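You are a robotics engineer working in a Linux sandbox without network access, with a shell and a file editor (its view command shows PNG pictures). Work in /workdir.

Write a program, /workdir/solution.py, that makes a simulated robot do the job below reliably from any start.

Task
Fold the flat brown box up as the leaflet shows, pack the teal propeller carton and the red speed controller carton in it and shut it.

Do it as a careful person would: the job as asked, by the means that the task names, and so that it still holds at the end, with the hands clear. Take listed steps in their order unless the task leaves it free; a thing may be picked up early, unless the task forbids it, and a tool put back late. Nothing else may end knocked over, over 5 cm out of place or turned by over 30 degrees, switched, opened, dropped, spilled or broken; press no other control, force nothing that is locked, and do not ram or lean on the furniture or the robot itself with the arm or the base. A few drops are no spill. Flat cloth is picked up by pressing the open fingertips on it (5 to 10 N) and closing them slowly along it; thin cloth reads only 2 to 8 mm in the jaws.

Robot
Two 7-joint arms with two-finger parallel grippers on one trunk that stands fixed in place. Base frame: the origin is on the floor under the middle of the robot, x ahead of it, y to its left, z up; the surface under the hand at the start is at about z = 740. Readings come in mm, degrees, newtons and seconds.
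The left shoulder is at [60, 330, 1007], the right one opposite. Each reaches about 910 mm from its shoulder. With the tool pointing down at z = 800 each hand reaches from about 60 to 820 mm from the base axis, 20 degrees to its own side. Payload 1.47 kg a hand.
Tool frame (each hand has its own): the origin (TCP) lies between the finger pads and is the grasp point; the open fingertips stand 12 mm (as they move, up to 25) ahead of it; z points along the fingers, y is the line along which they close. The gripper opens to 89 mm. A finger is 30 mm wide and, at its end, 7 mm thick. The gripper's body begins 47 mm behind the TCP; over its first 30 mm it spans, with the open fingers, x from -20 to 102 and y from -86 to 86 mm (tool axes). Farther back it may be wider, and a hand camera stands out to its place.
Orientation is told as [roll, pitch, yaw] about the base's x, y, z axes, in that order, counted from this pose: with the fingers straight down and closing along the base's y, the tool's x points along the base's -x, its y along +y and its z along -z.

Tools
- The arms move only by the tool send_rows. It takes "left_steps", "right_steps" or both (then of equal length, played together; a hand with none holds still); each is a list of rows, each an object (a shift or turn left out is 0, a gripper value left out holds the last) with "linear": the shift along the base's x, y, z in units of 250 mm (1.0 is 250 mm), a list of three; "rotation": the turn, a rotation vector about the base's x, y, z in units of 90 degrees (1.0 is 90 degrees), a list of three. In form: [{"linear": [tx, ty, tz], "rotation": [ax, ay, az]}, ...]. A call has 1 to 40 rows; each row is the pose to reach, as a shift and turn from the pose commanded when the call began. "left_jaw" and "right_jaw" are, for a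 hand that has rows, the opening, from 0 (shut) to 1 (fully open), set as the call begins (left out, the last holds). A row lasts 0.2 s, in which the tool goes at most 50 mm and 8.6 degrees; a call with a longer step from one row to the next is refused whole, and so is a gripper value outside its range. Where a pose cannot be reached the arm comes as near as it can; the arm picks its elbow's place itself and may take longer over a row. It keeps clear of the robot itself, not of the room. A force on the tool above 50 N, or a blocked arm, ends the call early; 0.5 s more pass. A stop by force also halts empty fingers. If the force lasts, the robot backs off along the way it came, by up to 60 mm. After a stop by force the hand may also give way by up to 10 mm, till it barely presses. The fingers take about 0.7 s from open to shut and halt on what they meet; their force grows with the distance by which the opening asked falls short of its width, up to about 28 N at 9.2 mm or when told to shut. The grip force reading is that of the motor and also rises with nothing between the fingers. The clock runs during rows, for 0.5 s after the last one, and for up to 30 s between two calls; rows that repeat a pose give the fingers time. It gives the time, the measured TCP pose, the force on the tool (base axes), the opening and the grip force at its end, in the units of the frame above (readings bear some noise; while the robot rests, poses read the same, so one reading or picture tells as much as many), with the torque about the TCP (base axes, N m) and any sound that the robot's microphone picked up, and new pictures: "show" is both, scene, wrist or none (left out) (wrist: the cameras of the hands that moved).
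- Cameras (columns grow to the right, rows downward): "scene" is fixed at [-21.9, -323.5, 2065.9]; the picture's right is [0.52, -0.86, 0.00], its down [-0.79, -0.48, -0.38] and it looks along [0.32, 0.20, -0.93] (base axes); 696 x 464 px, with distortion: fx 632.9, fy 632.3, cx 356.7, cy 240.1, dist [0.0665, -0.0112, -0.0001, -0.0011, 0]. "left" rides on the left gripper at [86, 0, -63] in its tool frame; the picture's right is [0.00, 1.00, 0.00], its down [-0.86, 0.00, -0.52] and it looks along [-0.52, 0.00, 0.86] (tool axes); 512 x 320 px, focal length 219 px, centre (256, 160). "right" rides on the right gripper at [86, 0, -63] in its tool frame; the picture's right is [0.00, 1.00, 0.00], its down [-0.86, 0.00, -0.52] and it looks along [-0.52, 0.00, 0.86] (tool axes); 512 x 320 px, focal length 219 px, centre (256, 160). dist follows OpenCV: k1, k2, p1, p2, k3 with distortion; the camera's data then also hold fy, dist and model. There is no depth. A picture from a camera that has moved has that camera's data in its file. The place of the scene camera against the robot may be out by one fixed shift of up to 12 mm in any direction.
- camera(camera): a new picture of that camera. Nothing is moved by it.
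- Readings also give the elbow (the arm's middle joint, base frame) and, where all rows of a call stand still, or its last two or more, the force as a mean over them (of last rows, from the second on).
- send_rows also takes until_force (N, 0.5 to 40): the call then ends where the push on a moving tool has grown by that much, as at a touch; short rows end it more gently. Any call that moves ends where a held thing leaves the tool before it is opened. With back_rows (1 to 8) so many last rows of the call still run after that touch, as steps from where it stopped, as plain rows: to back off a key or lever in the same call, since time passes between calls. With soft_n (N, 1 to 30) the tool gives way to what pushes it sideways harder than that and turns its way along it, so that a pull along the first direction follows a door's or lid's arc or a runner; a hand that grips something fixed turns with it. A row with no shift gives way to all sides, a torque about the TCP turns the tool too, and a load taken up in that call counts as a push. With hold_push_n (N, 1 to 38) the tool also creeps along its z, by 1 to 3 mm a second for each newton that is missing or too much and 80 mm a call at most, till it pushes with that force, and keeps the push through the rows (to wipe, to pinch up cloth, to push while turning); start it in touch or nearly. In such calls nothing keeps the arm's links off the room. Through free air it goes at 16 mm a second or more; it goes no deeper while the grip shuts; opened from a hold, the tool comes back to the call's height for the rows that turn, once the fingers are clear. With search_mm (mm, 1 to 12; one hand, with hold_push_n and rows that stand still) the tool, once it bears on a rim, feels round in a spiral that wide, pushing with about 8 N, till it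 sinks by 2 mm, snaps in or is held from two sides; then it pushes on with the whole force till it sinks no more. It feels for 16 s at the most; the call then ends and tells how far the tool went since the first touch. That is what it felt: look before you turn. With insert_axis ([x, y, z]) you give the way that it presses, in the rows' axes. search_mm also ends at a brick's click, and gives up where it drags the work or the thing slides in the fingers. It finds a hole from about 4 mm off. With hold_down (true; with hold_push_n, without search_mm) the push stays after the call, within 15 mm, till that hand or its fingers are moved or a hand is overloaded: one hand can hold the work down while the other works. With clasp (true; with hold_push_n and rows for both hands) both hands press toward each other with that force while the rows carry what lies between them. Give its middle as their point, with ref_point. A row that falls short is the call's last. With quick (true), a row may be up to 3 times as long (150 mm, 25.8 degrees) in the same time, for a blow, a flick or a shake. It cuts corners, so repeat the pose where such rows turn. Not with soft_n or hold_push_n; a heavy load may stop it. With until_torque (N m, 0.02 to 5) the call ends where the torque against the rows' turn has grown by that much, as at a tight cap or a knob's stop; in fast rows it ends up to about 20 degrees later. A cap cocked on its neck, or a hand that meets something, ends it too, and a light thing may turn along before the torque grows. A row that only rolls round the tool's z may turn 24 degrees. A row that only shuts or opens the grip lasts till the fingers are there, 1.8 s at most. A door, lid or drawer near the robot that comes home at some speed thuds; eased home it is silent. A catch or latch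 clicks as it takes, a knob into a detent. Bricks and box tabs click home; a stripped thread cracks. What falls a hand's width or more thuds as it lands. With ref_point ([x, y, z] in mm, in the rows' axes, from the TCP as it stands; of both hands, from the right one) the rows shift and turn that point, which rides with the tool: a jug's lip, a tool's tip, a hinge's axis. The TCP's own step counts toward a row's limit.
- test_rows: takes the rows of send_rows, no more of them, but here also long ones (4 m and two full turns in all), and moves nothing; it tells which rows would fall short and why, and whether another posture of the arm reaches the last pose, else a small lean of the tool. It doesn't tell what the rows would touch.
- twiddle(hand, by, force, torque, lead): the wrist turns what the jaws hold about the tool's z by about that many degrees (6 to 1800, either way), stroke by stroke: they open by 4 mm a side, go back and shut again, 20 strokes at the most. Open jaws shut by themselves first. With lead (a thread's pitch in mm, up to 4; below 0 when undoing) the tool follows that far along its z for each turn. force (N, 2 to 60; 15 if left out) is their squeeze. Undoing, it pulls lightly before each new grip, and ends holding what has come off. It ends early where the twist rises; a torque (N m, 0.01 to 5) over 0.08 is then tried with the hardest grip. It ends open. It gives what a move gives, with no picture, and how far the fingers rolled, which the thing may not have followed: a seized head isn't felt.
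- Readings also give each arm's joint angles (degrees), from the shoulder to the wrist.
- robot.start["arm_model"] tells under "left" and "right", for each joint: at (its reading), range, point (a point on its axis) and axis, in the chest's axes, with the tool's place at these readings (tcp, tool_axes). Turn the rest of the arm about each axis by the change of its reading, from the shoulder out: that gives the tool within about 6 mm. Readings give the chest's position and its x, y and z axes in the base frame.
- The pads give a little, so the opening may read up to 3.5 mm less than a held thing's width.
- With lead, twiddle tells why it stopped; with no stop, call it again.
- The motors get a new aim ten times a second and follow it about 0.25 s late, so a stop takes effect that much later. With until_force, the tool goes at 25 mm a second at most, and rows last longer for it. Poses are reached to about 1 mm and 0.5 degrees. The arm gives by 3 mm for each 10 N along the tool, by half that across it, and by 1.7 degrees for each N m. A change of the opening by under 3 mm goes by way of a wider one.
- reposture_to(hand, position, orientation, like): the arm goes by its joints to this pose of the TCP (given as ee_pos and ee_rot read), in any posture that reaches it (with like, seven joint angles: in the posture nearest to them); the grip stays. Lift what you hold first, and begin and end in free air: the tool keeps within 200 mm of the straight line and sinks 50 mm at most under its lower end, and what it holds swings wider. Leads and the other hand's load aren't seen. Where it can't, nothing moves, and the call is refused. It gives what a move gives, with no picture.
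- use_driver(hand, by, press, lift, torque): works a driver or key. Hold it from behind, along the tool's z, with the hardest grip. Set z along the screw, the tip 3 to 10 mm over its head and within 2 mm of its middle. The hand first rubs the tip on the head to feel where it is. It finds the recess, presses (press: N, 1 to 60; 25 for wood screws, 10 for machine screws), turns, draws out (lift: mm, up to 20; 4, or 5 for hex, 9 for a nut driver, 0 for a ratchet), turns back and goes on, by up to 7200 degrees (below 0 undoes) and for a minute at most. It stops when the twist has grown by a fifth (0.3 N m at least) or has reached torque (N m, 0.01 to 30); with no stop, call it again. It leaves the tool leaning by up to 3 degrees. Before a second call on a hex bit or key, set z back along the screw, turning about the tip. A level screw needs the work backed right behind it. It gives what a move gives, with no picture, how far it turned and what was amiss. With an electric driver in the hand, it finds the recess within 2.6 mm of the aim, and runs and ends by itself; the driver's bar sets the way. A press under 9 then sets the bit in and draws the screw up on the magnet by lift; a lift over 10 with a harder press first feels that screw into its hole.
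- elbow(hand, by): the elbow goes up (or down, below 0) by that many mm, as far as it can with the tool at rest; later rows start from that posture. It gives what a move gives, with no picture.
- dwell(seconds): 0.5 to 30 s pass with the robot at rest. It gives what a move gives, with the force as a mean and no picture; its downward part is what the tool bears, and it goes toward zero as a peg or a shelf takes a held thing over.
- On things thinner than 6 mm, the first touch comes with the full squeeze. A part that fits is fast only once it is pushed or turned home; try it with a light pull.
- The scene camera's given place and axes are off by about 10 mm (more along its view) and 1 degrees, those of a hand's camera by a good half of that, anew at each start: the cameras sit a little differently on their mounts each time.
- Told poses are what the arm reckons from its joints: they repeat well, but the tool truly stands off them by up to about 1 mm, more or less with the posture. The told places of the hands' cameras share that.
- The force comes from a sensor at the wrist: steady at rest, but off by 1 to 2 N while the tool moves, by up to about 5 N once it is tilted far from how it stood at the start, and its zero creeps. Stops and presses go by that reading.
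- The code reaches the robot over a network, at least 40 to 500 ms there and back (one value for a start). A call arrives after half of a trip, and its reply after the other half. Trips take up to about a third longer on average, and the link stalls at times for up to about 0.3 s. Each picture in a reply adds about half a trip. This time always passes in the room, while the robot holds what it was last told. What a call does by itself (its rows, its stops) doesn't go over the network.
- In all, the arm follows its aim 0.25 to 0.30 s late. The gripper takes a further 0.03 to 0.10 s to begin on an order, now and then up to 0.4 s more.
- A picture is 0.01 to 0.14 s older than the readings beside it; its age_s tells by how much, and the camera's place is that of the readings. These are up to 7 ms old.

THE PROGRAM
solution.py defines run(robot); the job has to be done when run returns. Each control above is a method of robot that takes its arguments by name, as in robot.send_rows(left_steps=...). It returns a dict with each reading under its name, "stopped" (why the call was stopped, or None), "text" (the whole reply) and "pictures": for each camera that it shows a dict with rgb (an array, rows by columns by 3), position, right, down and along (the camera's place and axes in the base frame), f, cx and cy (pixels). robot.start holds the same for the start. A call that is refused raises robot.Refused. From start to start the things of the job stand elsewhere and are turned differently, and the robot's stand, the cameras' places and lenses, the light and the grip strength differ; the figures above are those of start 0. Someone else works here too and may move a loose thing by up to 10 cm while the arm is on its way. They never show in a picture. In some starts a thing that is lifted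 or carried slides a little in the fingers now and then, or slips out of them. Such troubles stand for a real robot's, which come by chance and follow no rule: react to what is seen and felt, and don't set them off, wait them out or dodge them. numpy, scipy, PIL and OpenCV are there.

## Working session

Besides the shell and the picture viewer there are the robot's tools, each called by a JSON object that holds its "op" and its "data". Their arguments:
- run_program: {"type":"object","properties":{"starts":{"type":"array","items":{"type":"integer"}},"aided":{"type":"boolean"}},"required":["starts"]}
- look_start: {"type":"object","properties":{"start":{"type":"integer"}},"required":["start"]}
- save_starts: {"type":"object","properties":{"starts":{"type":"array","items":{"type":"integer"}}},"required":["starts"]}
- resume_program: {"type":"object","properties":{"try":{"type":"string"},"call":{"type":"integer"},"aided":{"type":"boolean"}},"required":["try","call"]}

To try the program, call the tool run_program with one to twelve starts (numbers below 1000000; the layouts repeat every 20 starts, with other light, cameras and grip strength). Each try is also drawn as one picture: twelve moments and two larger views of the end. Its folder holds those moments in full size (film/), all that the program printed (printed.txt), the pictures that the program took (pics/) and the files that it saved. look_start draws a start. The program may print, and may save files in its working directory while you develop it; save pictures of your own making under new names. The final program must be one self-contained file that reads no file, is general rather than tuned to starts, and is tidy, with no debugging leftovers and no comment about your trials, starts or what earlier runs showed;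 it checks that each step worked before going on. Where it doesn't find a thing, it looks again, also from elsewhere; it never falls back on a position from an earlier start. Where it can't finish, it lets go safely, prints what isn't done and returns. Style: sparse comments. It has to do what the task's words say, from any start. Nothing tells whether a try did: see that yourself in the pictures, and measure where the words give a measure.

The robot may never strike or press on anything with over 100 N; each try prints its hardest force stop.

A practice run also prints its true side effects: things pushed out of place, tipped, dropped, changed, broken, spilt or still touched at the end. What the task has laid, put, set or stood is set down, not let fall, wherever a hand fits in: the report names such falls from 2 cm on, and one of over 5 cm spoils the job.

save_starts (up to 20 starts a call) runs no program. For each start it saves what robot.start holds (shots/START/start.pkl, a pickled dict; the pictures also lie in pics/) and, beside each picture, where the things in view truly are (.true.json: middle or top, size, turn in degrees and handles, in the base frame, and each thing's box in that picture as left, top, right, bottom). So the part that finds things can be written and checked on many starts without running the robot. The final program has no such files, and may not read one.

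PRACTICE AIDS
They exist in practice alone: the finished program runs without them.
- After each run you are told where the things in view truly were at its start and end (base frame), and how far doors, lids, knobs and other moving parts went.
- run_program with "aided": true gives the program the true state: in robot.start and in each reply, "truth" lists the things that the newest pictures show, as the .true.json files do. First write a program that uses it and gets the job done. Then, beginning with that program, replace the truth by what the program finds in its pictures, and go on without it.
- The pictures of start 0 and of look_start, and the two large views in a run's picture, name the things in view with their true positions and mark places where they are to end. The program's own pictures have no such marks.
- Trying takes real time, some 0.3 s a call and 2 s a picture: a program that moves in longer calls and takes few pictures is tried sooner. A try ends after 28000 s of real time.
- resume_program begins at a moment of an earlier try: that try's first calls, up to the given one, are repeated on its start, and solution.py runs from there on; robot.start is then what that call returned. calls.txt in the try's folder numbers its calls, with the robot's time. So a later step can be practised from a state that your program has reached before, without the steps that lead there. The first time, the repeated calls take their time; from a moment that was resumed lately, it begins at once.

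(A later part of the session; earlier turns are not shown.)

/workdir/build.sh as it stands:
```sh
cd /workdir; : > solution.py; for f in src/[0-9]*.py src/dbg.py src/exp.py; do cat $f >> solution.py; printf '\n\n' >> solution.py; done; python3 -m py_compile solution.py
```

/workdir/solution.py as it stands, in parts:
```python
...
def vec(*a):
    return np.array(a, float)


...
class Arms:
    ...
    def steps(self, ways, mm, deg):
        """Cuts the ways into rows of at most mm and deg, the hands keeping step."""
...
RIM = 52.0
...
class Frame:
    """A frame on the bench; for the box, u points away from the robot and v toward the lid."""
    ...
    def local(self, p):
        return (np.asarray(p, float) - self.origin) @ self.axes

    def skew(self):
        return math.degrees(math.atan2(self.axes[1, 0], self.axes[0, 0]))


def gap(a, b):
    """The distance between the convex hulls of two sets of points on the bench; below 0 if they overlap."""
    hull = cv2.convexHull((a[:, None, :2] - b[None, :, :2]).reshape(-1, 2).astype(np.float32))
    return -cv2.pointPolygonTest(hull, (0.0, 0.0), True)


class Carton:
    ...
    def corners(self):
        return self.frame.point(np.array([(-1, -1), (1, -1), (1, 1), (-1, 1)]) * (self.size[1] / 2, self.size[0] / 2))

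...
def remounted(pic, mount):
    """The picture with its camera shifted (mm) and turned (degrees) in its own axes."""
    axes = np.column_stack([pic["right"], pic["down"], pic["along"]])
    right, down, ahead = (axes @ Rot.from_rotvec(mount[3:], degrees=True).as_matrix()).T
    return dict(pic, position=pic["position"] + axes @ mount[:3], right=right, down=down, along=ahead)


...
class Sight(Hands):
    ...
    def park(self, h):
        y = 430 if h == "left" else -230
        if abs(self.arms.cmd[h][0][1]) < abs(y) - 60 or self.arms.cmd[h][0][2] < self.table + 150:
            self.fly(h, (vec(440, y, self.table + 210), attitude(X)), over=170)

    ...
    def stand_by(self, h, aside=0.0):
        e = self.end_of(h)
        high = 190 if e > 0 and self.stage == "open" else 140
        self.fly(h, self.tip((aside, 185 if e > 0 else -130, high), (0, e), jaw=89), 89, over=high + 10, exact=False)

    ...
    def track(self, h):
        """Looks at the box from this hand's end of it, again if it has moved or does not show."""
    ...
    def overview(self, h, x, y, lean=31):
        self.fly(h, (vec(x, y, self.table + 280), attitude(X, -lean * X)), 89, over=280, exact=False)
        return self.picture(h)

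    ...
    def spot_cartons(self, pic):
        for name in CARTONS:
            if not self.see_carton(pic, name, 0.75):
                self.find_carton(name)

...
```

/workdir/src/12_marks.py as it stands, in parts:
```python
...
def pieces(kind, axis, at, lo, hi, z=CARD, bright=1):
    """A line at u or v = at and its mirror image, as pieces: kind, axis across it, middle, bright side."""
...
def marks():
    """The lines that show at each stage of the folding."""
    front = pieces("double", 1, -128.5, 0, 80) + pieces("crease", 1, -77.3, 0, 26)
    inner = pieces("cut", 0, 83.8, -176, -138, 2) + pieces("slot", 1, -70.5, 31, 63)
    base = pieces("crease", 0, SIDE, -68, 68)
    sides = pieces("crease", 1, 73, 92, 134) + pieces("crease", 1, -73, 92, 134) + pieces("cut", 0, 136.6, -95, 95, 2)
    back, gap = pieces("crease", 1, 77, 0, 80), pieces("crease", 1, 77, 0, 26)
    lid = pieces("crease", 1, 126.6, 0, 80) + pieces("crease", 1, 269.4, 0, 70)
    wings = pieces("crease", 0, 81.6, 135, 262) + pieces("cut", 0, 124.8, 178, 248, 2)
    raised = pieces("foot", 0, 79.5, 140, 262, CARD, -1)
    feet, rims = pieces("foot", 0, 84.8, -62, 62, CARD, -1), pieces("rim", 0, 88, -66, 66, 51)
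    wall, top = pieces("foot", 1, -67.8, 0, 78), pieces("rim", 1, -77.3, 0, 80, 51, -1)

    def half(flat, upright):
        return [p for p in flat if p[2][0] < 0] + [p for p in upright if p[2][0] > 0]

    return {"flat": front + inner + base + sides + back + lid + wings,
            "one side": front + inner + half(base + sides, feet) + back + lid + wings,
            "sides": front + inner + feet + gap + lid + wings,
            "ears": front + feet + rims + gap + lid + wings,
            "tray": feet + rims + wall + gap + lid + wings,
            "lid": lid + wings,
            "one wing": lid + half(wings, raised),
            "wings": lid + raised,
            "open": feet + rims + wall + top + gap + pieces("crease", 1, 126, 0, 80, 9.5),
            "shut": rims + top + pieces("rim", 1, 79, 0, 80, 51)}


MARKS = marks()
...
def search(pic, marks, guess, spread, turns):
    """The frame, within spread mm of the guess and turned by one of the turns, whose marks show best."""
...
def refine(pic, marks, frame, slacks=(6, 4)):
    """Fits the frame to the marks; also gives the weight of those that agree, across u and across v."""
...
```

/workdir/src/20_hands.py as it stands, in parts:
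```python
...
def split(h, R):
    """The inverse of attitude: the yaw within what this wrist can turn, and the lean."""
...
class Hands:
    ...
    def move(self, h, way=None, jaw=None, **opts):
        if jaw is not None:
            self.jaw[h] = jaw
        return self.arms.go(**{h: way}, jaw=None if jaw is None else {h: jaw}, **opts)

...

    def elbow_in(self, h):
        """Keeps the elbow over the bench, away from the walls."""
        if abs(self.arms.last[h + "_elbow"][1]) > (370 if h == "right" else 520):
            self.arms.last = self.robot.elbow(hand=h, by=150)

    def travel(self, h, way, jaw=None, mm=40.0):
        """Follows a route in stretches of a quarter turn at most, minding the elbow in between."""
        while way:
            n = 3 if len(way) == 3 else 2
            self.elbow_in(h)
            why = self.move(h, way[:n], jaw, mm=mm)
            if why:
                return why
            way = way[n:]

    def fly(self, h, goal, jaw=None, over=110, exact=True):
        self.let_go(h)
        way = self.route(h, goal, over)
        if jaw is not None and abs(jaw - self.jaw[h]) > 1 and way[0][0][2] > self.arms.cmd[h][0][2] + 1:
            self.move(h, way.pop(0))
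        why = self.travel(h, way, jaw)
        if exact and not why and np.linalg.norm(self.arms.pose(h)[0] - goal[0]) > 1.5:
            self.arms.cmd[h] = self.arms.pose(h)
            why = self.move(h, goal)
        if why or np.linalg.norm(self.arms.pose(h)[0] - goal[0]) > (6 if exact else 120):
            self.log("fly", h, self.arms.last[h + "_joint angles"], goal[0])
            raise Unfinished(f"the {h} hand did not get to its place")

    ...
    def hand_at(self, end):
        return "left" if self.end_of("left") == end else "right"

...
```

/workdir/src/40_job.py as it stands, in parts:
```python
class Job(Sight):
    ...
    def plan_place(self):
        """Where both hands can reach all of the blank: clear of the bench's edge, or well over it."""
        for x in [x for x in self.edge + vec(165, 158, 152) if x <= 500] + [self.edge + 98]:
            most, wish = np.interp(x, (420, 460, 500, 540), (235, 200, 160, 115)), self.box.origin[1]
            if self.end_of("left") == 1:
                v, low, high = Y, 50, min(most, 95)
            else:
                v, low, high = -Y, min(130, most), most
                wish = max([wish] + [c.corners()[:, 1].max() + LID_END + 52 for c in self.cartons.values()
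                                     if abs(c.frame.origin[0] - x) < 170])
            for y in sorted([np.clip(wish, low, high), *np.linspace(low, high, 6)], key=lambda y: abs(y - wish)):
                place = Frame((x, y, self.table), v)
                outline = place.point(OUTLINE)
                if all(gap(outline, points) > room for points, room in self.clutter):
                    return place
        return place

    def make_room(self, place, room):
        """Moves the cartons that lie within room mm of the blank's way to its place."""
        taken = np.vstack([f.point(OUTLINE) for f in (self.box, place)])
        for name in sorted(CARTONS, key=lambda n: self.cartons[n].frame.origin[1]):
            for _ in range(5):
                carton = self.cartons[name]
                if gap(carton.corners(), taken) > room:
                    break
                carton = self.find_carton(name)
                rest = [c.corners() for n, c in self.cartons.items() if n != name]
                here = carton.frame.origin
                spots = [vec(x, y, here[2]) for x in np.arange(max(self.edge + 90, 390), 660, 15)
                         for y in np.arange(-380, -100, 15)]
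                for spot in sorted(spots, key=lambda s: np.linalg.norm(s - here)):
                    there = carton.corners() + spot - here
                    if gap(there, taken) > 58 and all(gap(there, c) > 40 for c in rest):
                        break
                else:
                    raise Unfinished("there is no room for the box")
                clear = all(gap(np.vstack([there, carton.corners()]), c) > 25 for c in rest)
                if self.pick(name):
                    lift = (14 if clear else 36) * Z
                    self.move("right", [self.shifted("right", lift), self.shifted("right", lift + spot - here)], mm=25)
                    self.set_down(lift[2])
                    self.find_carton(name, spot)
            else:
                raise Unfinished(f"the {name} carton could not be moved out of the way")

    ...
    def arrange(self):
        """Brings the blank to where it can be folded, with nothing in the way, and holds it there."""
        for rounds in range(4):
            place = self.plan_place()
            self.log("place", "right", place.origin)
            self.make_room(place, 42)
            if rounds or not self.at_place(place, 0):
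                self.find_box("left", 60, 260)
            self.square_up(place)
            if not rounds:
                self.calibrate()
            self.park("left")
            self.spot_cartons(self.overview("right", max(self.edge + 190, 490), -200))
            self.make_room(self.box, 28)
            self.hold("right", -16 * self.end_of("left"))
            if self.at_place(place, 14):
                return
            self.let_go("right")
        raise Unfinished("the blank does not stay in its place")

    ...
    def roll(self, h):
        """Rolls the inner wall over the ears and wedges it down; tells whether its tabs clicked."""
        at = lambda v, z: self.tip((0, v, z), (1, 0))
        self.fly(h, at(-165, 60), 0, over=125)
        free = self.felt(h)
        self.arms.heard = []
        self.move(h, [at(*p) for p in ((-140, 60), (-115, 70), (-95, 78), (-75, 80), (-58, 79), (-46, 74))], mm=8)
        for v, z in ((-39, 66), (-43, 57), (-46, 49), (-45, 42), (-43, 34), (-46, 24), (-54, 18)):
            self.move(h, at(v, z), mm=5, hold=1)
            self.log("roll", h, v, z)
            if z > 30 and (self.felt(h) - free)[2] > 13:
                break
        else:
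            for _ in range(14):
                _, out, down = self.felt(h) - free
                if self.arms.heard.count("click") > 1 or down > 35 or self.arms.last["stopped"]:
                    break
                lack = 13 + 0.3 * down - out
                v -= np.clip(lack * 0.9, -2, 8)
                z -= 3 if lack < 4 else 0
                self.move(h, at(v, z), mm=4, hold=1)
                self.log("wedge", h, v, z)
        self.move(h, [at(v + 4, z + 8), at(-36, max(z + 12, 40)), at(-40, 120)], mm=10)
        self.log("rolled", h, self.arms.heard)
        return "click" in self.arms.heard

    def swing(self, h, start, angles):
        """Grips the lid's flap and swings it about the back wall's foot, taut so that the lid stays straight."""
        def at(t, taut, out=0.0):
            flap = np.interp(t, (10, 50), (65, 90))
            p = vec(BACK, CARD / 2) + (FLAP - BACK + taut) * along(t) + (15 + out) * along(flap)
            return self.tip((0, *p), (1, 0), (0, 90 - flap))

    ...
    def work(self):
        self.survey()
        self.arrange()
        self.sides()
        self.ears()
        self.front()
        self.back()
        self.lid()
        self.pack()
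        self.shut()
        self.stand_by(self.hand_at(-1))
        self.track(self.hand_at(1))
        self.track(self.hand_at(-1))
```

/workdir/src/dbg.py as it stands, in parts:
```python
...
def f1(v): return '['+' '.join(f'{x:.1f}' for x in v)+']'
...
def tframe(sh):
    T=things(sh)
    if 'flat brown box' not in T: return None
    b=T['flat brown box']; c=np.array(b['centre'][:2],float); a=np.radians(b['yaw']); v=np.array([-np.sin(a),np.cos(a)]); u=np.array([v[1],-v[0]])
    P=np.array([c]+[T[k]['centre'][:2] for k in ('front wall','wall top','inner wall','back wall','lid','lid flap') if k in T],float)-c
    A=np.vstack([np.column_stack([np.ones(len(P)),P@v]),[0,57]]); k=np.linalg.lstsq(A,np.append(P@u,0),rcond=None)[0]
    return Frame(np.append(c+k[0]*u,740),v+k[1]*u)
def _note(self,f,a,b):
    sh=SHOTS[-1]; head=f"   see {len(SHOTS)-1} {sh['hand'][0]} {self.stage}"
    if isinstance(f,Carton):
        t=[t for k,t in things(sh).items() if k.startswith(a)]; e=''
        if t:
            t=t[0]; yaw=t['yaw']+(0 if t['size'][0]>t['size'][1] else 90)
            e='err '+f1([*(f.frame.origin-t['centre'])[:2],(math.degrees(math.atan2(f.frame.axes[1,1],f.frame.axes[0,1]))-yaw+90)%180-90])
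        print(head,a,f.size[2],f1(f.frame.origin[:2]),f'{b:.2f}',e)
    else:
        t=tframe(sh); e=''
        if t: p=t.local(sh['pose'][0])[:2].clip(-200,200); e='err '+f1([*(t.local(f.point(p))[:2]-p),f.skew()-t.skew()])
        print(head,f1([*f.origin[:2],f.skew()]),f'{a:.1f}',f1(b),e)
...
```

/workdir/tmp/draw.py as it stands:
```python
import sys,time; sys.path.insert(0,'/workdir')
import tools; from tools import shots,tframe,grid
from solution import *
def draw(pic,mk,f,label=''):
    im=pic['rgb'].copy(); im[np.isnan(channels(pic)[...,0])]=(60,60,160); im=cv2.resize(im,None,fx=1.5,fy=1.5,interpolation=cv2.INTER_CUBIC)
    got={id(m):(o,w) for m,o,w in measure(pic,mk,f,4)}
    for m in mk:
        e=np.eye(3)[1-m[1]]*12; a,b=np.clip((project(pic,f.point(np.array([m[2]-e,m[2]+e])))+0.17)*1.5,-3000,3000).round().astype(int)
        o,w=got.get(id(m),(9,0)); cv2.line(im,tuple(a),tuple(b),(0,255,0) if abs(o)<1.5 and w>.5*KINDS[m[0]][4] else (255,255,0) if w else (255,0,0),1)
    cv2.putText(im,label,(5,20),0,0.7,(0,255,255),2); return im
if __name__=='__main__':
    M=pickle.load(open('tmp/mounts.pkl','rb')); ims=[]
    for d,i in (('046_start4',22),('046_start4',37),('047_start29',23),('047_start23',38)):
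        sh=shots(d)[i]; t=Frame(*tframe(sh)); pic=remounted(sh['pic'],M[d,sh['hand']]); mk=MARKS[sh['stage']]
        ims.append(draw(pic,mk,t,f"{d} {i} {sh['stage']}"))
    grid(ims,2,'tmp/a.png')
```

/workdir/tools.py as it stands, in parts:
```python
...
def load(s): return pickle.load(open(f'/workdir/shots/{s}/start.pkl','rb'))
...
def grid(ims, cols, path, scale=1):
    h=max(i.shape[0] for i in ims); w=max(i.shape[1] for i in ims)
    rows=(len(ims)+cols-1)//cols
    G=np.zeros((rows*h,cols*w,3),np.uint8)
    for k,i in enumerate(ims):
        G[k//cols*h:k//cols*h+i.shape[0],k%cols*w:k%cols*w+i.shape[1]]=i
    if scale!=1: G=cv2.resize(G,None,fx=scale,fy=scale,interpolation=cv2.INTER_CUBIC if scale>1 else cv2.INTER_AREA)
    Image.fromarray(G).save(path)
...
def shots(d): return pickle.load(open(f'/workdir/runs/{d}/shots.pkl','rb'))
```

View /workdir/tmp/a.png

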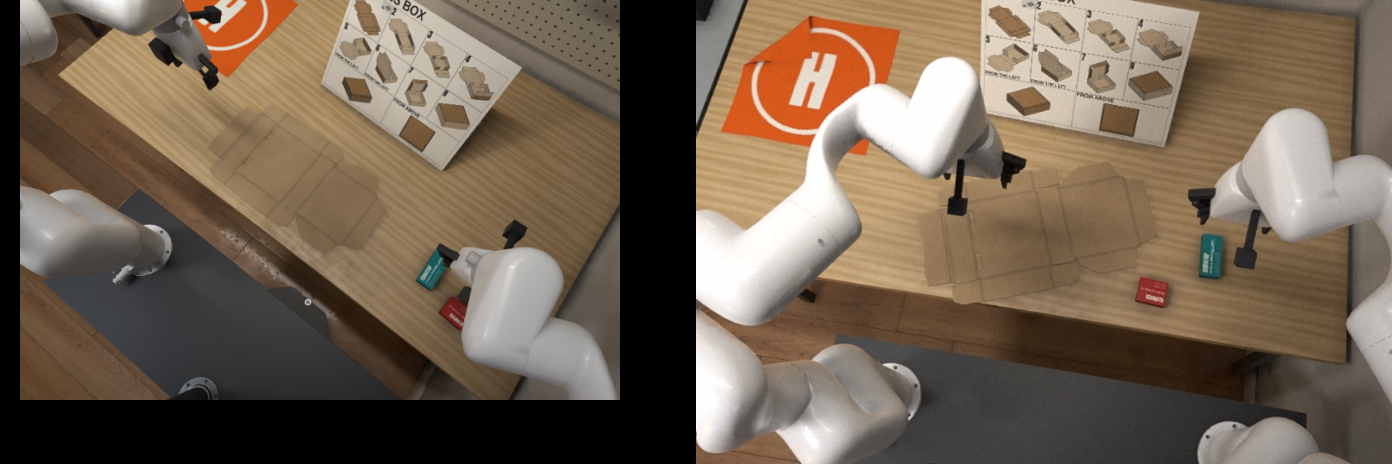

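```bash
cd /workdir; cat > tmp/ed.py <<'EOF'
class Ed:
    def __init__(s,p): s.p='/workdir/src/'+p; s.s=open(s.p).read()
    def __enter__(s): return s
    def __exit__(s,t,*a):
        if t is None: open(s.p,'w').write(s.s)
    def rep(s,a,b):
        assert s.s.count(a)==1,(s.s.count(a),a); s.s=s.s.replace(a,b)
    def span(s,a,b,new):
        i=s.s.index(a); j=s.s.index(b,i) if b else len(s.s); s.s=s.s[:i]+new+s.s[j:]
EOF
python3 - <<'EOF'
import sys; sys.path.insert(0,'tmp')
from ed import Ed
with Ed('20_hands.py') as e:
    e.span('    def elbow_in(self, h):','    def fly(self','''    def travel(self, h, way, jaw=None, mm=40.0):
        """Follows a route in stretches, keeping the elbow over the bench and away from the walls."""
        outer = h == "right" and min(p[1] for p, _ in way) < -215
        if outer:
            way = self.arms.steps({h: way}, 100, 46)[h]
        while way:
            n = 1 if outer else 3 if len(way) == 3 else 2
            if abs(self.arms.last[h + "_elbow"][1]) > (350 if outer else 370 if h == "right" else 520):
                self.arms.last = self.robot.elbow(hand=h, by=150)
            why = self.move(h, way[:n], jaw, mm=mm)
            if why:
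                return why
            way = way[n:]

''')
with Ed('12_marks.py') as e:
    e.rep('pieces("rim", 1, -77.3, 0, 80, 51, -1)','pieces("foot", 1, -71, 0, 80, 51, -1)')
    e.rep('''"open": feet + rims + wall + top + gap + pieces("crease", 1, 126, 0, 80, 9.5),
            "shut": rims + top + pieces("rim", 1, 79, 0, 80, 51)}''','''"open": feet + rims + wall + top + pieces("crease", 1, 124.5, 0, 80, 13),
            "shut": pieces("slot", 1, -71, 0, 80, 51) + pieces("slot", 0, 85.5, -64, 64, 51) + pieces("foot", 1, 80, 0, 80, 51, -1)}''')
with Ed('40_job.py') as e:
    e.rep('''for x in [x for x in self.edge + vec(165, 158, 152) if x <= 500] + [self.edge + 98]:''','''for x in [*np.arange(min(max(self.edge + 165, 405), 500), self.edge + 150, -6), self.edge + 98]:''')
    e.rep('''                for spot in sorted(spots, key=lambda s: np.linalg.norm(s - here)):
                    there = carton.corners() + spot - here
                    if gap(there, taken) > 58 and all(gap(there, c) > 40 for c in rest):''','''                for spot in sorted(spots, key=lambda s: np.linalg.norm(s - here) + 4 * max(0, -270 - s[1])):
                    there = carton.corners() + spot - here
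                    if (gap(there, taken) > 58 and all(gap(there, c) > 40 for c in rest)
                            and all(gap(there, points) > 2 * wide for points, wide in self.clutter)):''')
    e.rep('''            self.park("left")
            self.spot_cartons(self.overview("right", max(self.edge + 190, 490), -200))
''','')
    e.rep('''                if self.arms.heard.count("click") > 1 or down > 35 or self.arms.last["stopped"]:''','''                if self.arms.heard.count("click") > 1 or down > 38 or self.arms.last["stopped"]:''')
    e.rep('''                z -= 3 if lack < 4 else 0''','''                z -= 0 if lack > 4 else 3 if down < 20 else 2''')
    e.rep('''            for _ in range(14):
                _, out''','''            for _ in range(18):
                _, out''')
    e.rep('''        self.log("rolled", h, self.arms.heard)
''','''        self.log("rolled", h, self.arms.heard)
        if self.arms.heard.count("click") < 2:
            self.track(h)
            self.fly(h, at(-74, RIM + 20), 0, over=125)
            self.move(h, at(-74, RIM - 10), mm=3, hold=1, until_force=30)
            self.move(h, at(-74, 120), mm=20)
            self.log("topped", h, self.arms.heard)
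''')
    e.rep('''        self.stand_by(self.hand_at(-1))
        self.track(self.hand_at(1))
        self.track(self.hand_at(-1))
''','''        self.park(self.hand_at(-1))
        self.track(self.hand_at(1))
''')
with Ed('dbg.py') as e:
    e.rep("sh=SHOTS[-1]; head=","sh=SHOTS[-1]; head=")
EOF
bash build.sh; cat > tmp/trk2.py <<'EOF'
import sys,time,glob,os; sys.path.insert(0,'/workdir')
import tools; from tools import shots
from solution import *
M=pickle.load(open('tmp/mounts.pkl','rb'))
for d in sorted({k[0] for k in M})+[os.path.basename(p) for p in sorted(glob.glob('runs/*')) if int(p[5:8])>=49]:
    for i,sh in enumerate(shots(d)):
        t=tframe(sh)
        if sh['stage'] not in sys.argv[1].split(',') or t is None: continue
        tcp=t.local(sh['pose'][0])
        if np.linalg.norm(tcp[:2])>200: continue
        pic=remounted(sh['pic'],sh['mount'] if 'mount' in sh else M[d,sh['hand']]); mk=MARKS[sh['stage']]
        sc,f=search(pic,mk,t,16,np.arange(-4.5,5,1.5)); f,sup=refine(pic,mk,f)
        print(d,i,sh['stage'],int(tcp[1]),f'{sc:.1f}',f1(sup),f1([*t.local(f.origin)[:2],f.skew()-t.skew()]))
EOF
python3 tmp/trk2.py open,shut 2>/dev/null | awk '{printf "%s%s", $0, (NR%2? "  |  ":"\n")}'
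```

```text
046_start0 29 open 180 8.9 [0.7 4.7] [-8.5 4.0 -0.7]  |  046_start0 34 open 0 18.4 [5.5 8.4] [-0.1 1.0 -1.5]
046_start0 36 open 0 18.3 [5.0 8.0] [-0.1 0.8 -1.7]  |  046_start0 37 open 0 18.6 [4.8 8.6] [-0.1 0.8 -1.8]
046_start0 39 open 0 18.3 [5.1 8.8] [-0.1 1.6 -1.8]  |  046_start0 40 open 185 18.5 [4.6 6.3] [2.8 -0.2 -1.2]
046_start0 41 open 185 17.8 [4.5 6.1] [2.3 1.1 -0.9]  |  046_start0 42 shut 183 6.6 [3.8 1.4] [2.8 0.1 -1.2]
046_start4 26 open 177 9.6 [2.5 4.8] [-0.0 4.1 -0.1]  |  046_start4 31 open 0 17.6 [4.8 7.1] [0.4 1.6 -0.1]
046_start4 33 open -1 17.9 [4.8 7.5] [0.2 1.1 0.1]  |  046_start4 34 open -1 18.2 [4.7 7.6] [0.2 1.1 -0.1]
046_start4 36 open -1 16.6 [3.8 7.1] [0.1 1.6 -0.1]  |  046_start4 37 open 186 8.7 [0.0 4.7] [-6.0 0.4 0.9]
046_start4 38 open 185 11.5 [1.6 6.2] [2.4 0.6 0.6]  |  046_start4 39 shut 183 7.0 [4.7 1.4] [0.5 -0.1 0.2]
046_start4 40 shut -130 9.6 [5.6 3.2] [0.8 6.2 -0.4]  |  046_start5 29 open 180 7.7 [2.0 4.4] [7.2 2.8 -0.4]
046_start5 34 open 0 19.1 [6.3 8.9] [0.7 0.1 -0.1]  |  046_start5 36 open 0 18.4 [5.5 8.9] [1.1 -0.1 -0.3]
046_start5 37 open 0 17.3 [5.6 8.9] [1.2 -0.1 -0.2]  |  046_start5 39 open 0 17.5 [6.5 8.1] [0.8 -0.3 -0.2]
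046_start5 40 open 184 15.8 [5.9 4.2] [1.3 -1.8 0.1]  |  046_start5 41 open 185 15.0 [5.7 5.8] [0.7 -0.2 0.2]
046_start5 42 shut 185 6.2 [4.1 1.4] [0.4 -1.3 -0.2]  |  046_start5 43 shut -130 7.2 [4.1 2.4] [0.8 4.2 0.7]
047_start23 34 open 180 14.1 [6.3 4.8] [1.8 3.2 -0.8]  |  047_start23 39 open 0 17.8 [4.2 10.1] [0.5 0.5 -0.8]
047_start23 41 open 0 18.5 [4.4 9.3] [0.6 0.5 -1.0]  |  047_start23 42 open 0 17.8 [4.4 9.2] [0.6 0.6 -1.0]
047_start23 44 open 0 16.5 [4.0 9.1] [0.5 0.5 -1.0]  |  047_start23 45 open 185 17.7 [5.5 6.6] [2.6 -0.3 -0.6]
047_start23 46 open 185 15.5 [6.3 5.9] [2.6 -0.7 -0.6]  |  047_start23 47 shut 185 13.9 [4.9 6.0] [2.0 -0.3 -0.9]
047_start23 48 shut -129 8.8 [3.1 4.0] [-0.1 5.9 0.2]  |  047_start29 30 open 182 13.1 [5.2 4.7] [2.4 4.0 -0.8]
047_start29 35 open 1 15.9 [4.7 8.1] [0.8 1.0 -0.8]  |  047_start29 37 open 0 16.2 [4.3 9.0] [1.0 0.7 -1.2]
047_start29 38 open 0 17.4 [4.7 8.8] [0.9 0.7 -1.1]  |  047_start29 40 open 0 16.1 [4.3 8.4] [0.6 0.8 -1.0]
047_start29 41 open 185 18.0 [6.0 5.2] [2.9 -0.3 -0.6]  |  047_start29 42 open 184 16.2 [5.7 4.5] [3.0 -0.0 -0.7]
047_start29 43 shut 184 13.9 [5.6 7.2] [2.6 -0.6 -0.7]  |  048_start27 30 open 179 15.3 [6.5 5.1] [0.5 3.1 -0.8]
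048_start27 35 open 1 17.1 [4.7 9.1] [0.6 1.6 -0.2]  |  048_start27 38 open 0 16.5 [4.6 9.1] [0.3 1.4 -0.4]
048_start27 39 open 0 17.2 [4.7 9.2] [0.2 1.5 -0.5]  |  048_start27 42 open -1 16.5 [4.3 9.2] [-0.0 1.5 -0.6]
048_start27 43 open 185 19.1 [7.1 7.3] [0.4 1.2 -0.1]  |  048_start27 44 open 185 18.8 [6.9 7.1] [0.5 1.3 -0.1]
048_start27 45 shut 184 13.9 [5.2 7.1] [0.1 0.2 -0.3]  |  048_start35 26 open 181 12.6 [6.2 4.9] [-0.7 5.2 0.1]
048_start35 31 open 3 17.3 [5.6 6.7] [-0.6 2.5 0.3]  |  048_start35 34 open 0 17.2 [6.0 7.4] [-0.5 1.2 0.2]
048_start35 35 open 1 16.8 [5.3 7.2] [-0.7 1.4 0.4]  |  048_start35 38 open 1 17.6 [5.1 7.4] [-0.7 1.5 0.3]
048_start35 39 open 184 10.7 [4.7 3.9] [-0.7 -1.1 0.1]  |  048_start35 40 open 185 15.5 [6.8 5.7] [-0.7 -0.5 0.2]
048_start35 41 shut 185 13.8 [5.8 7.3] [-0.7 -0.6 0.4]  |  048_start35 42 shut -129 8.8 [4.0 3.9] [-0.9 7.1 0.4]
049_start22 33 open 176 13.6 [6.5 4.8] [1.0 0.5 -0.4]  |  049_start22 38 open -3 17.4 [4.4 9.0] [1.0 -0.2 -0.6]
049_start22 41 open -1 17.4 [4.4 9.4] [0.6 -0.0 -0.5]  |  049_start22 44 open 0 18.2 [4.4 10.2] [0.6 0.2 -0.4]
049_start22 45 open -1 18.1 [4.5 9.6] [0.7 0.1 -0.4]  |  049_start22 48 open 0 16.1 [3.9 8.9] [0.7 -0.0 -0.3]
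049_start22 49 open 184 18.7 [7.2 8.4] [1.0 -0.9 -0.5]  |  049_start22 50 open 184 18.6 [7.1 9.0] [1.2 -1.5 -0.5]
049_start22 51 shut 180 13.9 [4.2 5.2] [1.0 -0.1 -0.1]  |  049_start22 52 shut 180 13.9 [4.3 5.2] [0.9 -0.3 -0.1]
049_start22 53 shut 179 10.8 [3.5 5.0] [1.4 -0.2 -0.4]  |  049_start22 54 shut 180 10.8 [3.5 5.0] [0.2 -0.8 -0.2]
049_start22 55 shut 179 13.9 [4.2 5.5] [0.7 -0.3 -0.4]  |  
```

```bash
cd /workdir; cat > tmp/show2.py <<'EOF'
import sys; sys.path.insert(0,'/workdir'); sys.path.insert(0,'/workdir/tmp')
import tools; from tools import shots,grid
from solution import *
from draw import draw
M=pickle.load(open('tmp/mounts.pkl','rb')); ims=[]
for a in sys.argv[1:]:
    d,i=a.split(':'); raw=i.endswith('r'); sh=shots(d)[int(i.rstrip('r'))]; pic=remounted(sh['pic'],sh['mount'] if 'mount' in sh else M[d,sh['hand']]); t=tframe(sh)
    if t is None and sh.get('guess'): t=Frame(*sh['guess'])
    im=pic['rgb'] if raw or t is None else draw(pic,MARKS[sh['stage']],t)
    ims.append(cv2.resize(im,(640,400),interpolation=cv2.INTER_AREA if im.shape[1]>640 else cv2.INTER_CUBIC))
grid(ims,2,'tmp/a.png')
EOF
python3 tmp/show2.py 046_start0:29 046_start4:37 046_start5:29 046_start4:39
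```

```text
(no output)
```

View /workdir/tmp/a.png

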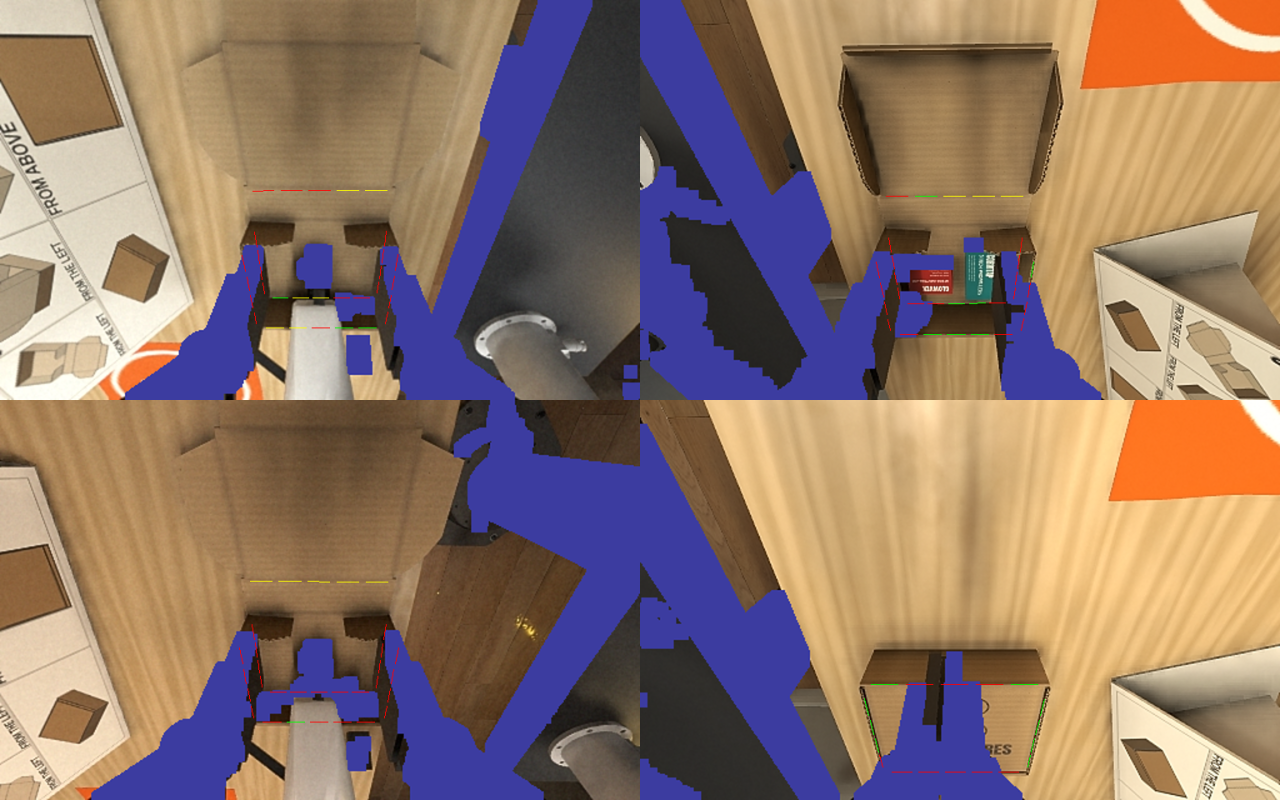

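```bash
cd /workdir; cat > sum.py <<'EOF'
import sys,glob,re
n=int(sys.argv[1]); 
for d in sorted(glob.glob('/workdir/runs/*'))[-n:]:
    L=open(d+'/log.txt').read().split('\n'); print('==',d[14:],len(L),'lines'); cal=0; cnt={}
    for l in L:
        m=re.match(r'\d+s (\w+) ',l)
        if m: cnt[m.group(1)]=cnt.get(m.group(1),0)+1
        if l.startswith('   see'):
            nums=re.findall(r'\[([^\]]*)\]',l); e=re.search(r'err \[(.*)\]',l)
            carton='teal' in l or 'red' in l
            if not carton and len(nums[1].split())==6: 
                cal+=1; mis=float(l.split(']')[1].split()[0])
                if mis>0.5 or e and max(abs(float(x)) for x in e.group(1).split())>2.5: print(l[:130])
                continue
            if carton:
                if float(l.split(']')[1].split()[0])<0.8 or e and max(abs(float(x)) for x in e.group(1).split())>(5 if cal>1 else 12): print(l[:130])
                continue
            sup=[float(x) for x in nums[1].split()]
            bad=min(sup)<2.6
            if e:
                u,v,a=map(float,e.group(1).split()); lim=3.2 if cal>1 else 14
                bad|=abs(u)>lim or abs(v)>lim+(2.5 if re.search(' (lid|wing|wings|open) ',l) else 0) or abs(a)>1.6
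            if bad: print(l[:130])
        elif l.startswith('  !'): print(l[:200])
        elif m and (m.group(1) in ('place','home','free','rolled','topped','fly') or m.group(1)=='down' and abs(float(l.split()[4]))>3): print(l[:150])
        elif not m and l.strip() and not l.startswith('    '): print(l[:200])
    print('  ',{k:v for k,v in cnt.items() if k in('shoved','hold','preload','swept','ear','wedge','flap','gripped','down')})
EOF
```

```text
(no output)
```

{"op": "run_program", "data": {"starts": [21,26,30,31], "aided": true}}

```text
start 21: the program ran to its end; ended at 914 s after 522 calls; force stops 2, the hardest at 50 N; side effects: none; picture: runs/050_start21/film.png
truly, at the start (base frame, mm): flat brown box middle [426.0, 166.0, 741.0], turned -159.0 degrees; teal propeller carton middle [442.0, -258.0, 750.0], turned 1.0 degrees; flat brown box inside top [426.0, 165.0, 743.0], turned -159.0 degrees; red speed controller carton middle [346.0, -147.0, 750.0], turned 86.0 degrees; flat brown box back wall middle [461.0, 71.0, 741.0], turned to -0.0 degrees (shut 90.0, open 0.0); flat brown box left side middle [530.0, 205.0, 741.0], turned to 0.0 degrees (shut 90.0, open 0.0); flat brown box right side middle [321.0, 127.0, 741.0], turned to 0.0 degrees (shut 90.0, open 0.0); flat brown box left back ear middle [565.0, 111.0, 741.0], turned to 0.0 degrees (shut 90.0, open 0.0); flat brown box lid flap middle [527.0, -104.0, 741.0], turned to 0.0 degrees (shut 90.0, open 0.0); flat brown box right back ear middle [357.0, 33.0, 741.0], turned to 0.0 degrees (shut 90.0, open 0.0); flat brown box front wall middle [390.0, 261.0, 741.0], turned to -0.0 degrees (shut 90.0, open 0.0); flat brown box lid middle [495.0, -19.0, 741.0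], turned to 0.0 degrees (shut 90.0, open 0.0); flat brown box wall top middle [380.0, 287.0, 741.0], turned to -0.0 degrees (shut 90.0, open 0.0); flat brown box left front ear middle [494.0, 301.0, 741.0], turned to -0.0 degrees (shut 90.0, open 0.0); flat brown box right front ear middle [286.0, 223.0, 741.0], turned to -0.0 degrees (shut 90.0, open 0.0); flat brown box right lid wing middle [401.0, -57.0, 741.0], turned to 0.0 degrees (shut 90.0, open 0.0)
truly, at the end (base frame, mm): flat brown box middle [469.0, 226.0, 741.0], turned 179.0 degrees; flat brown box inside top [469.0, 225.0, 743.0], turned 179.0 degrees; flat brown box back wall middle [468.0, 149.0, 766.0], turned to 87.5 degrees (shut 90.0, open 0.0); flat brown box right back ear middle [408.0, 154.0, 766.0], turned to 90.8 degrees (shut 90.0, open 0.0); flat brown box left back ear middle [527.0, 153.0, 766.0], turned to 90.9 degrees (shut 90.0, open 0.0); flat brown box lid middle [469.0, 219.0, 791.0], turned to 91.9 degrees (shut 90.0, open 0.0); flat brown box wall top middle [470.0, 300.0, 791.0], turned to 77.9 degrees (shut 90.0, open 0.0); flat brown box front wall middle [470.0, 303.0, 766.0], turned to 89.6 degrees (shut 90.0, open 0.0); flat brown box right front ear middle [412.0, 300.0, 766.0], turned to 89.6 degrees (shut 90.0, open 0.0); flat brown box lid flap middle [470.0, 291.0, 772.0], turned to 87.8 degrees (shut 90.0, open 0.0); flat brown box inner wall middle [470.0, 296.0, 768.0], turned to 101.1 degrees (shut 90.0, open 0.0); flat brown box right lid wing middle [387.0, 224.0, 773.0], turned to 89.4 degrees (shut 90.0, open 0.0); flat brown box left lid wing middle [550.0, 221.0, 773.0], turned to 93.3 degrees (shut 90.0, open 0.0); flat brown box right side middle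 [382.0, 227.0, 766.0], turned to 89.1 degrees (shut 90.0, open 0.0); flat brown box left side middle [556.0, 225.0, 766.0], turned to 89.1 degrees (shut 90.0, open 0.0); flat brown box left front ear middle [527.0, 299.0, 766.0], turned to 89.6 degrees (shut 90.0, open 0.0)
truly, parts that move: flat brown box back wall turns from 90 (shut) to 0 (open) degrees: -0 at the start, -0 to 90.6 on the way, 87.5 at the end; flat brown box left side turns from 90 (shut) to 0 (open) degrees: 0 at the start, 0 to 160.3 on the way, 89.1 at the end; flat brown box right side turns from 90 (shut) to 0 (open) degrees: 0 at the start, -0.1 to 160.4 on the way, 89.1 at the end; flat brown box left back ear turns from 90 (shut) to 0 (open) degrees: 0 at the start, -75.6 to 172 on the way, 90.9 at the end; flat brown box lid flap turns from 90 (shut) to 0 (open) degrees: 0 at the start, -1 to 133 on the way, 87.8 at the end; flat brown box right back ear turns from 90 (shut) to 0 (open) degrees: 0 at the start, -75.9 to 172.1 on the way, 90.8 at the end; flat brown box front wall turns from 90 (shut) to 0 (open) degrees: -0 at the start, -0.1 to 90.9 on the way, 89.6 at the end; flat brown box lid turns from 90 (shut) to 0 (open) degrees: 0 at the start, -0.7 to 91.9 on the way, 91.9 at the end

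start 26: the program ran to its end; ended at 847 s after 426 calls; force stops 0; side effects: none; picture: runs/050_start26/film.png
truly, at the start (base frame, mm): flat brown box middle [604.0, 266.0, 742.0], turned -6.0 degrees; teal propeller carton middle [478.0, -115.0, 750.0], turned -86.0 degrees; flat brown box inside top [604.0, 267.0, 743.0], turned -6.0 degrees; red speed controller carton middle [740.0, -172.0, 750.0], turned 77.0 degrees; flat brown box left front ear middle [482.0, 175.0, 742.0], turned to -0.0 degrees (shut 90.0, open 0.0); flat brown box left side middle [493.0, 277.0, 742.0], turned to 0.0 degrees (shut 90.0, open 0.0); flat brown box front wall middle [593.0, 165.0, 742.0], turned to -0.0 degrees (shut 90.0, open 0.0); flat brown box wall top middle [590.0, 137.0, 742.0], turned to 0.0 degrees (shut 90.0, open 0.0); flat brown box inner wall middle [587.0, 110.0, 742.0], turned to 0.0 degrees (shut 90.0, open 0.0); flat brown box left back ear middle [504.0, 377.0, 741.0], turned to 0.0 degrees (shut 90.0, open 0.0); flat brown box back wall middle [615.0, 366.0, 742.0], turned to 0.1 degrees (shut 90.0, open 0.0); flat brown box right front ear middle [703.0, 152.0, 742.0], turned to -0.0 degrees (shut 90.0, open 0.0); flat brown box left lid wing middle [525.0, 475.0, 742.0], turned to -0.0 degrees (shut 90.0, open 0.0)
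truly, at the end (base frame, mm): flat brown box middle [468.0, 88.0, 741.0], turned -1.0 degrees; teal propeller carton middle [500.0, 96.0, 753.0], turned -91.0 degrees; flat brown box inside top [468.0, 90.0, 743.0], turned -1.0 degrees; red speed controller carton middle [433.0, 89.0, 753.0], turned 0.0 degrees; flat brown box back wall middle [469.0, 166.0, 766.0], turned to 87.5 degrees (shut 90.0, open 0.0); flat brown box left back ear middle [410.0, 162.0, 766.0], turned to 90.2 degrees (shut 90.0, open 0.0); flat brown box right back ear middle [529.0, 161.0, 766.0], turned to 90.2 degrees (shut 90.0, open 0.0); flat brown box lid middle [468.0, 95.0, 791.0], turned to 91.9 degrees (shut 90.0, open 0.0); flat brown box left lid wing middle [388.0, 93.0, 773.0], turned to 94.3 degrees (shut 90.0, open 0.0); flat brown box right lid wing middle [549.0, 91.0, 773.0], turned to 94.4 degrees (shut 90.0, open 0.0); flat brown box left side middle [381.0, 89.0, 766.0], turned to 89.1 degrees (shut 90.0, open 0.0); flat brown box right side middle [555.0, 87.0, 766.0], turned to 89.1 degrees (shut 90.0, open 0.0); flat brown box wall top middle [467.0, 15.0, 791.0], turned to 78.6 degrees (shut 90.0, open 0.0); flat brown box lid flap middle [468.0, 23.0, 772.0], turned to 87.7 degrees (shut 90.0, open 0.0); flat brown box inner wall middle [467.0, 19.0, 768.0], turned to 100.4 degrees (shut 90.0, open 0.0); flat brown box front wall middle [467.0, 11.0, 766.0], turned to 89.5 degrees (shut 90.0, open 0.0)
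truly, parts that move: flat brown box left front ear turns from 90 (shut) to 0 (open) degrees: -0 at the start, -76.4 to 172.1 on the way, 89.6 at the end; flat brown box left side turns from 90 (shut) to 0 (open) degrees: 0 at the start, -1.1 to 160.5 on the way, 89.1 at the end; flat brown box front wall turns from 90 (shut) to 0 (open) degrees: -0 at the start, -0.2 to 91.7 on the way, 89.5 at the end; flat brown box wall top turns from 90 (shut) to 0 (open) degrees: 0 at the start, 0 to 80.7 on the way, 78.6 at the end; flat brown box inner wall turns from 90 (shut) to 0 (open) degrees: 0 at the start, 0 to 124.9 on the way, 100.4 at the end; flat brown box left back ear turns from 90 (shut) to 0 (open) degrees: 0 at the start, -76.4 to 172.1 on the way, 90.2 at the end; flat brown box back wall turns from 90 (shut) to 0 (open) degrees: 0.1 at the start, 0 to 90.6 on the way, 87.5 at the end; flat brown box right front ear turns from 90 (shut) to 0 (open) degrees: -0 at the start, -75 to 172.1 on the way, 89.6 at the end

start 30: the program ran to its end; ended at 17 s after 12 calls; force stops 0; side effects: none; picture: runs/050_start30/film.png
truly, at the start (base frame, mm): flat brown box middle [530.0, 288.0, 742.0], turned -13.0 degrees; teal propeller carton middle [407.0, -48.0, 750.0], turned -139.0 degrees; flat brown box inside top [530.0, 290.0, 743.0], turned -13.0 degrees; red speed controller carton middle [522.0, -82.0, 750.0], turned 107.0 degrees; flat brown box left side middle [422.0, 313.0, 742.0], turned to 0.0 degrees (shut 90.0, open 0.0); flat brown box left back ear middle [445.0, 411.0, 741.0], turned to 0.0 degrees (shut 90.0, open 0.0); flat brown box left front ear middle [399.0, 213.0, 742.0], turned to -0.0 degrees (shut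 90.0, open 0.0); flat brown box inner wall middle [495.0, 136.0, 742.0], turned to 0.0 degrees (shut 90.0, open 0.0); flat brown box back wall middle [553.0, 387.0, 742.0], turned to 0.1 degrees (shut 90.0, open 0.0); flat brown box wall top middle [501.0, 162.0, 742.0], turned to 0.0 degrees (shut 90.0, open 0.0); flat brown box front wall middle [507.0, 190.0, 742.0], turned to -0.0 degrees (shut 90.0, open 0.0); flat brown box left lid wing middle [477.0, 506.0, 742.0], turned to -0.0 degrees (shut 90.0, open 0.0); flat brown box lid middle [574.0, 481.0, 742.0], turned to 0.2 degrees (shut 90.0, open 0.0); flat brown box right front ear middle [615.0, 164.0, 742.0], turned to -0.0 degrees (shut 90.0, open 0.0); flat brown box right side middle [638.0, 263.0, 742.0], turned to 0.0 degrees (shut 90.0, open 0.0); flat brown box right back ear middle [661.0, 362.0, 741.0], turned to 0.0 degrees (shut 90.0, open 0.0)
truly, at the end (base frame, mm): flat brown box middle [530.0, 288.0, 742.0], turned -13.0 degrees; teal propeller carton middle [407.0, -48.0, 750.0], turned -139.0 degrees; flat brown box inside top [530.0, 290.0, 743.0], turned -13.0 degrees; red speed controller carton middle [522.0, -82.0, 750.0], turned 107.0 degrees; flat brown box left side middle [422.0, 313.0, 742.0], turned to 0.0 degrees (shut 90.0, open 0.0); flat brown box left front ear middle [399.0, 213.0, 742.0], turned to -0.0 degrees (shut 90.0, open 0.0); flat brown box left back ear middle [445.0, 411.0, 741.0], turned to 0.0 degrees (shut 90.0, open 0.0); flat brown box front wall middle [507.0, 190.0, 742.0], turned to -0.0 degrees (shut 90.0, open 0.0); flat brown box wall top middle [501.0, 162.0, 742.0], turned to 0.0 degrees (shut 90.0, open 0.0); flat brown box back wall middle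 [553.0, 387.0, 742.0], turned to 0.1 degrees (shut 90.0, open 0.0); flat brown box inner wall middle [495.0, 136.0, 742.0], turned to 0.0 degrees (shut 90.0, open 0.0); flat brown box right side middle [638.0, 263.0, 742.0], turned to 0.0 degrees (shut 90.0, open 0.0); flat brown box left lid wing middle [477.0, 506.0, 742.0], turned to -0.0 degrees (shut 90.0, open 0.0); flat brown box right front ear middle [615.0, 164.0, 742.0], turned to -0.0 degrees (shut 90.0, open 0.0); flat brown box lid middle [574.0, 481.0, 742.0], turned to 0.2 degrees (shut 90.0, open 0.0); flat brown box right back ear middle [661.0, 362.0, 741.0], turned to 0.0 degrees (shut 90.0, open 0.0)
truly, parts that move: flat brown box left side turns from 90 (shut) to 0 (open) degrees: 0 at the start, 0 to 0 on the way, 0 at the end; flat brown box left back ear turns from 90 (shut) to 0 (open) degrees: 0 at the start, 0 to 0 on the way, 0 at the end; flat brown box left front ear turns from 90 (shut) to 0 (open) degrees: -0 at the start, -0 to -0 on the way, -0 at the end; flat brown box inner wall turns from 90 (shut) to 0 (open) degrees: 0 at the start, 0 to 0 on the way, 0 at the end; flat brown box back wall turns from 90 (shut) to 0 (open) degrees: 0.1 at the start, 0.1 to 0.1 on the way, 0.1 at the end; flat brown box wall top turns from 90 (shut) to 0 (open) degrees: 0 at the start, 0 to 0 on the way, 0 at the end; flat brown box front wall turns from 90 (shut) to 0 (open) degrees: -0 at the start, -0 to -0 on the way, -0 at the end; flat brown box left lid wing turns from 90 (shut) to 0 (open) degrees: -0 at the start, -0 to -0 on the way, -0 at the end

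start 31: the program ran to its end; ended at 997 s after 494 calls; force stops 0; side effects: none; picture: runs/050_start31/film.png
truly, at the start (base frame, mm): flat brown box middle [393.0, 163.0, 741.0], turned -169.0 degrees; teal propeller carton middle [435.0, -232.0, 750.0], turned 38.0 degrees; flat brown box inside top [394.0, 162.0, 743.0], turned -169.0 degrees; red speed controller carton middle [320.0, -158.0, 750.0], turned -29.0 degrees; flat brown box lid flap middle [446.0, -121.0, 741.0], turned to 0.0 degrees (shut 90.0, open 0.0); flat brown box lid middle [429.0, -31.0, 741.0], turned to 0.0 degrees (shut 90.0, open 0.0); flat brown box right lid wing middle [331.0, -52.0, 741.0], turned to 0.0 degrees (shut 90.0, open 0.0); flat brown box left lid wing middle [529.0, -15.0, 741.0], turned to 0.0 degrees (shut 90.0, open 0.0); flat brown box front wall middle [375.0, 263.0, 741.0], turned to -0.0 degrees (shut 90.0, open 0.0); flat brown box wall top middle [370.0, 290.0, 741.0], turned to -0.0 degrees (shut 90.0, open 0.0); flat brown box left side middle [503.0, 184.0, 741.0], turned to 0.0 degrees (shut 90.0, open 0.0); flat brown box left front ear middle [484.0, 284.0, 741.0], turned to -0.0 degrees (shut 90.0, open 0.0); flat brown box back wall middle [412.0, 64.0, 741.0], turned to -0.0 degrees (shut 90.0, open 0.0); flat brown box inner wall middle [365.0, 317.0, 741.0], turned to 0.0 degrees (shut 90.0, open 0.0); flat brown box right side middle [284.0, 143.0, 741.0], turned to 0.0 degrees (shut 90.0, open 0.0); flat brown box right back ear middle [303.0, 44.0, 741.0], turned to 0.0 degrees (shut 90.0, open 0.0)
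truly, at the end (base frame, mm): flat brown box middle [413.0, 242.0, 741.0], turned -179.0 degrees; flat brown box inside top [413.0, 240.0, 743.0], turned -179.0 degrees; flat brown box back wall middle [414.0, 164.0, 766.0], turned to 87.5 degrees (shut 90.0, open 0.0); flat brown box right back ear middle [354.0, 168.0, 766.0], turned to 91.0 degrees (shut 90.0, open 0.0); flat brown box left back ear middle [473.0, 170.0, 766.0], turned to 91.0 degrees (shut 90.0, open 0.0); flat brown box wall top middle [412.0, 315.0, 791.0], turned to 79.3 degrees (shut 90.0, open 0.0); flat brown box lid middle [413.0, 235.0, 791.0], turned to 91.9 degrees (shut 90.0, open 0.0); flat brown box front wall middle [411.0, 318.0, 766.0], turned to 89.5 degrees (shut 90.0, open 0.0); flat brown box lid flap middle [412.0, 307.0, 772.0], turned to 87.8 degrees (shut 90.0, open 0.0); flat brown box left front ear middle [469.0, 316.0, 766.0], turned to 89.6 degrees (shut 90.0, open 0.0); flat brown box inner wall middle [412.0, 311.0, 768.0], turned to 99.7 degrees (shut 90.0, open 0.0); flat brown box right lid wing middle [333.0, 237.0, 773.0], turned to 95.9 degrees (shut 90.0, open 0.0); flat brown box left lid wing middle [493.0, 239.0, 773.0], turned to 95.4 degrees (shut 90.0, open 0.0); flat brown box right front ear middle [354.0, 314.0, 766.0], turned to 89.6 degrees (shut 90.0, open 0.0); flat brown box right side middle [326.0, 240.0, 766.0], turned to 89.1 degrees (shut 90.0, open 0.0); flat brown box left side middle [499.0, 243.0, 766.0], turned to 89.1 degrees (shut 90.0, open 0.0)
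truly, parts that move: flat brown box lid flap turns from 90 (shut) to 0 (open) degrees: 0 at the start, -1.3 to 138 on the way, 87.8 at the end; flat brown box lid turns from 90 (shut) to 0 (open) degrees: 0 at the start, -0.9 to 91.9 on the way, 91.9 at the end; flat brown box right lid wing turns from 90 (shut) to 0 (open) degrees: 0 at the start, 0 to 172 on the way, 95.9 at the end; flat brown box left lid wing turns from 90 (shut) to 0 (open) degrees: 0 at the start, 0 to 172 on the way, 95.4 at the end; flat brown box front wall turns from 90 (shut) to 0 (open) degrees: -0 at the start, -0.2 to 90.8 on the way, 89.5 at the end; flat brown box wall top turns from 90 (shut) to 0 (open) degrees: -0 at the start, -0 to 81.6 on the way, 79.3 at the end; flat brown box left side turns from 90 (shut) to 0 (open) degrees: 0 at the start, 0 to 160.3 on the way, 89.1 at the end; flat brown box left front ear turns from 90 (shut) to 0 (open) degrees: -0 at the start, -75.8 to 172 on the way, 89.6 at the end
```

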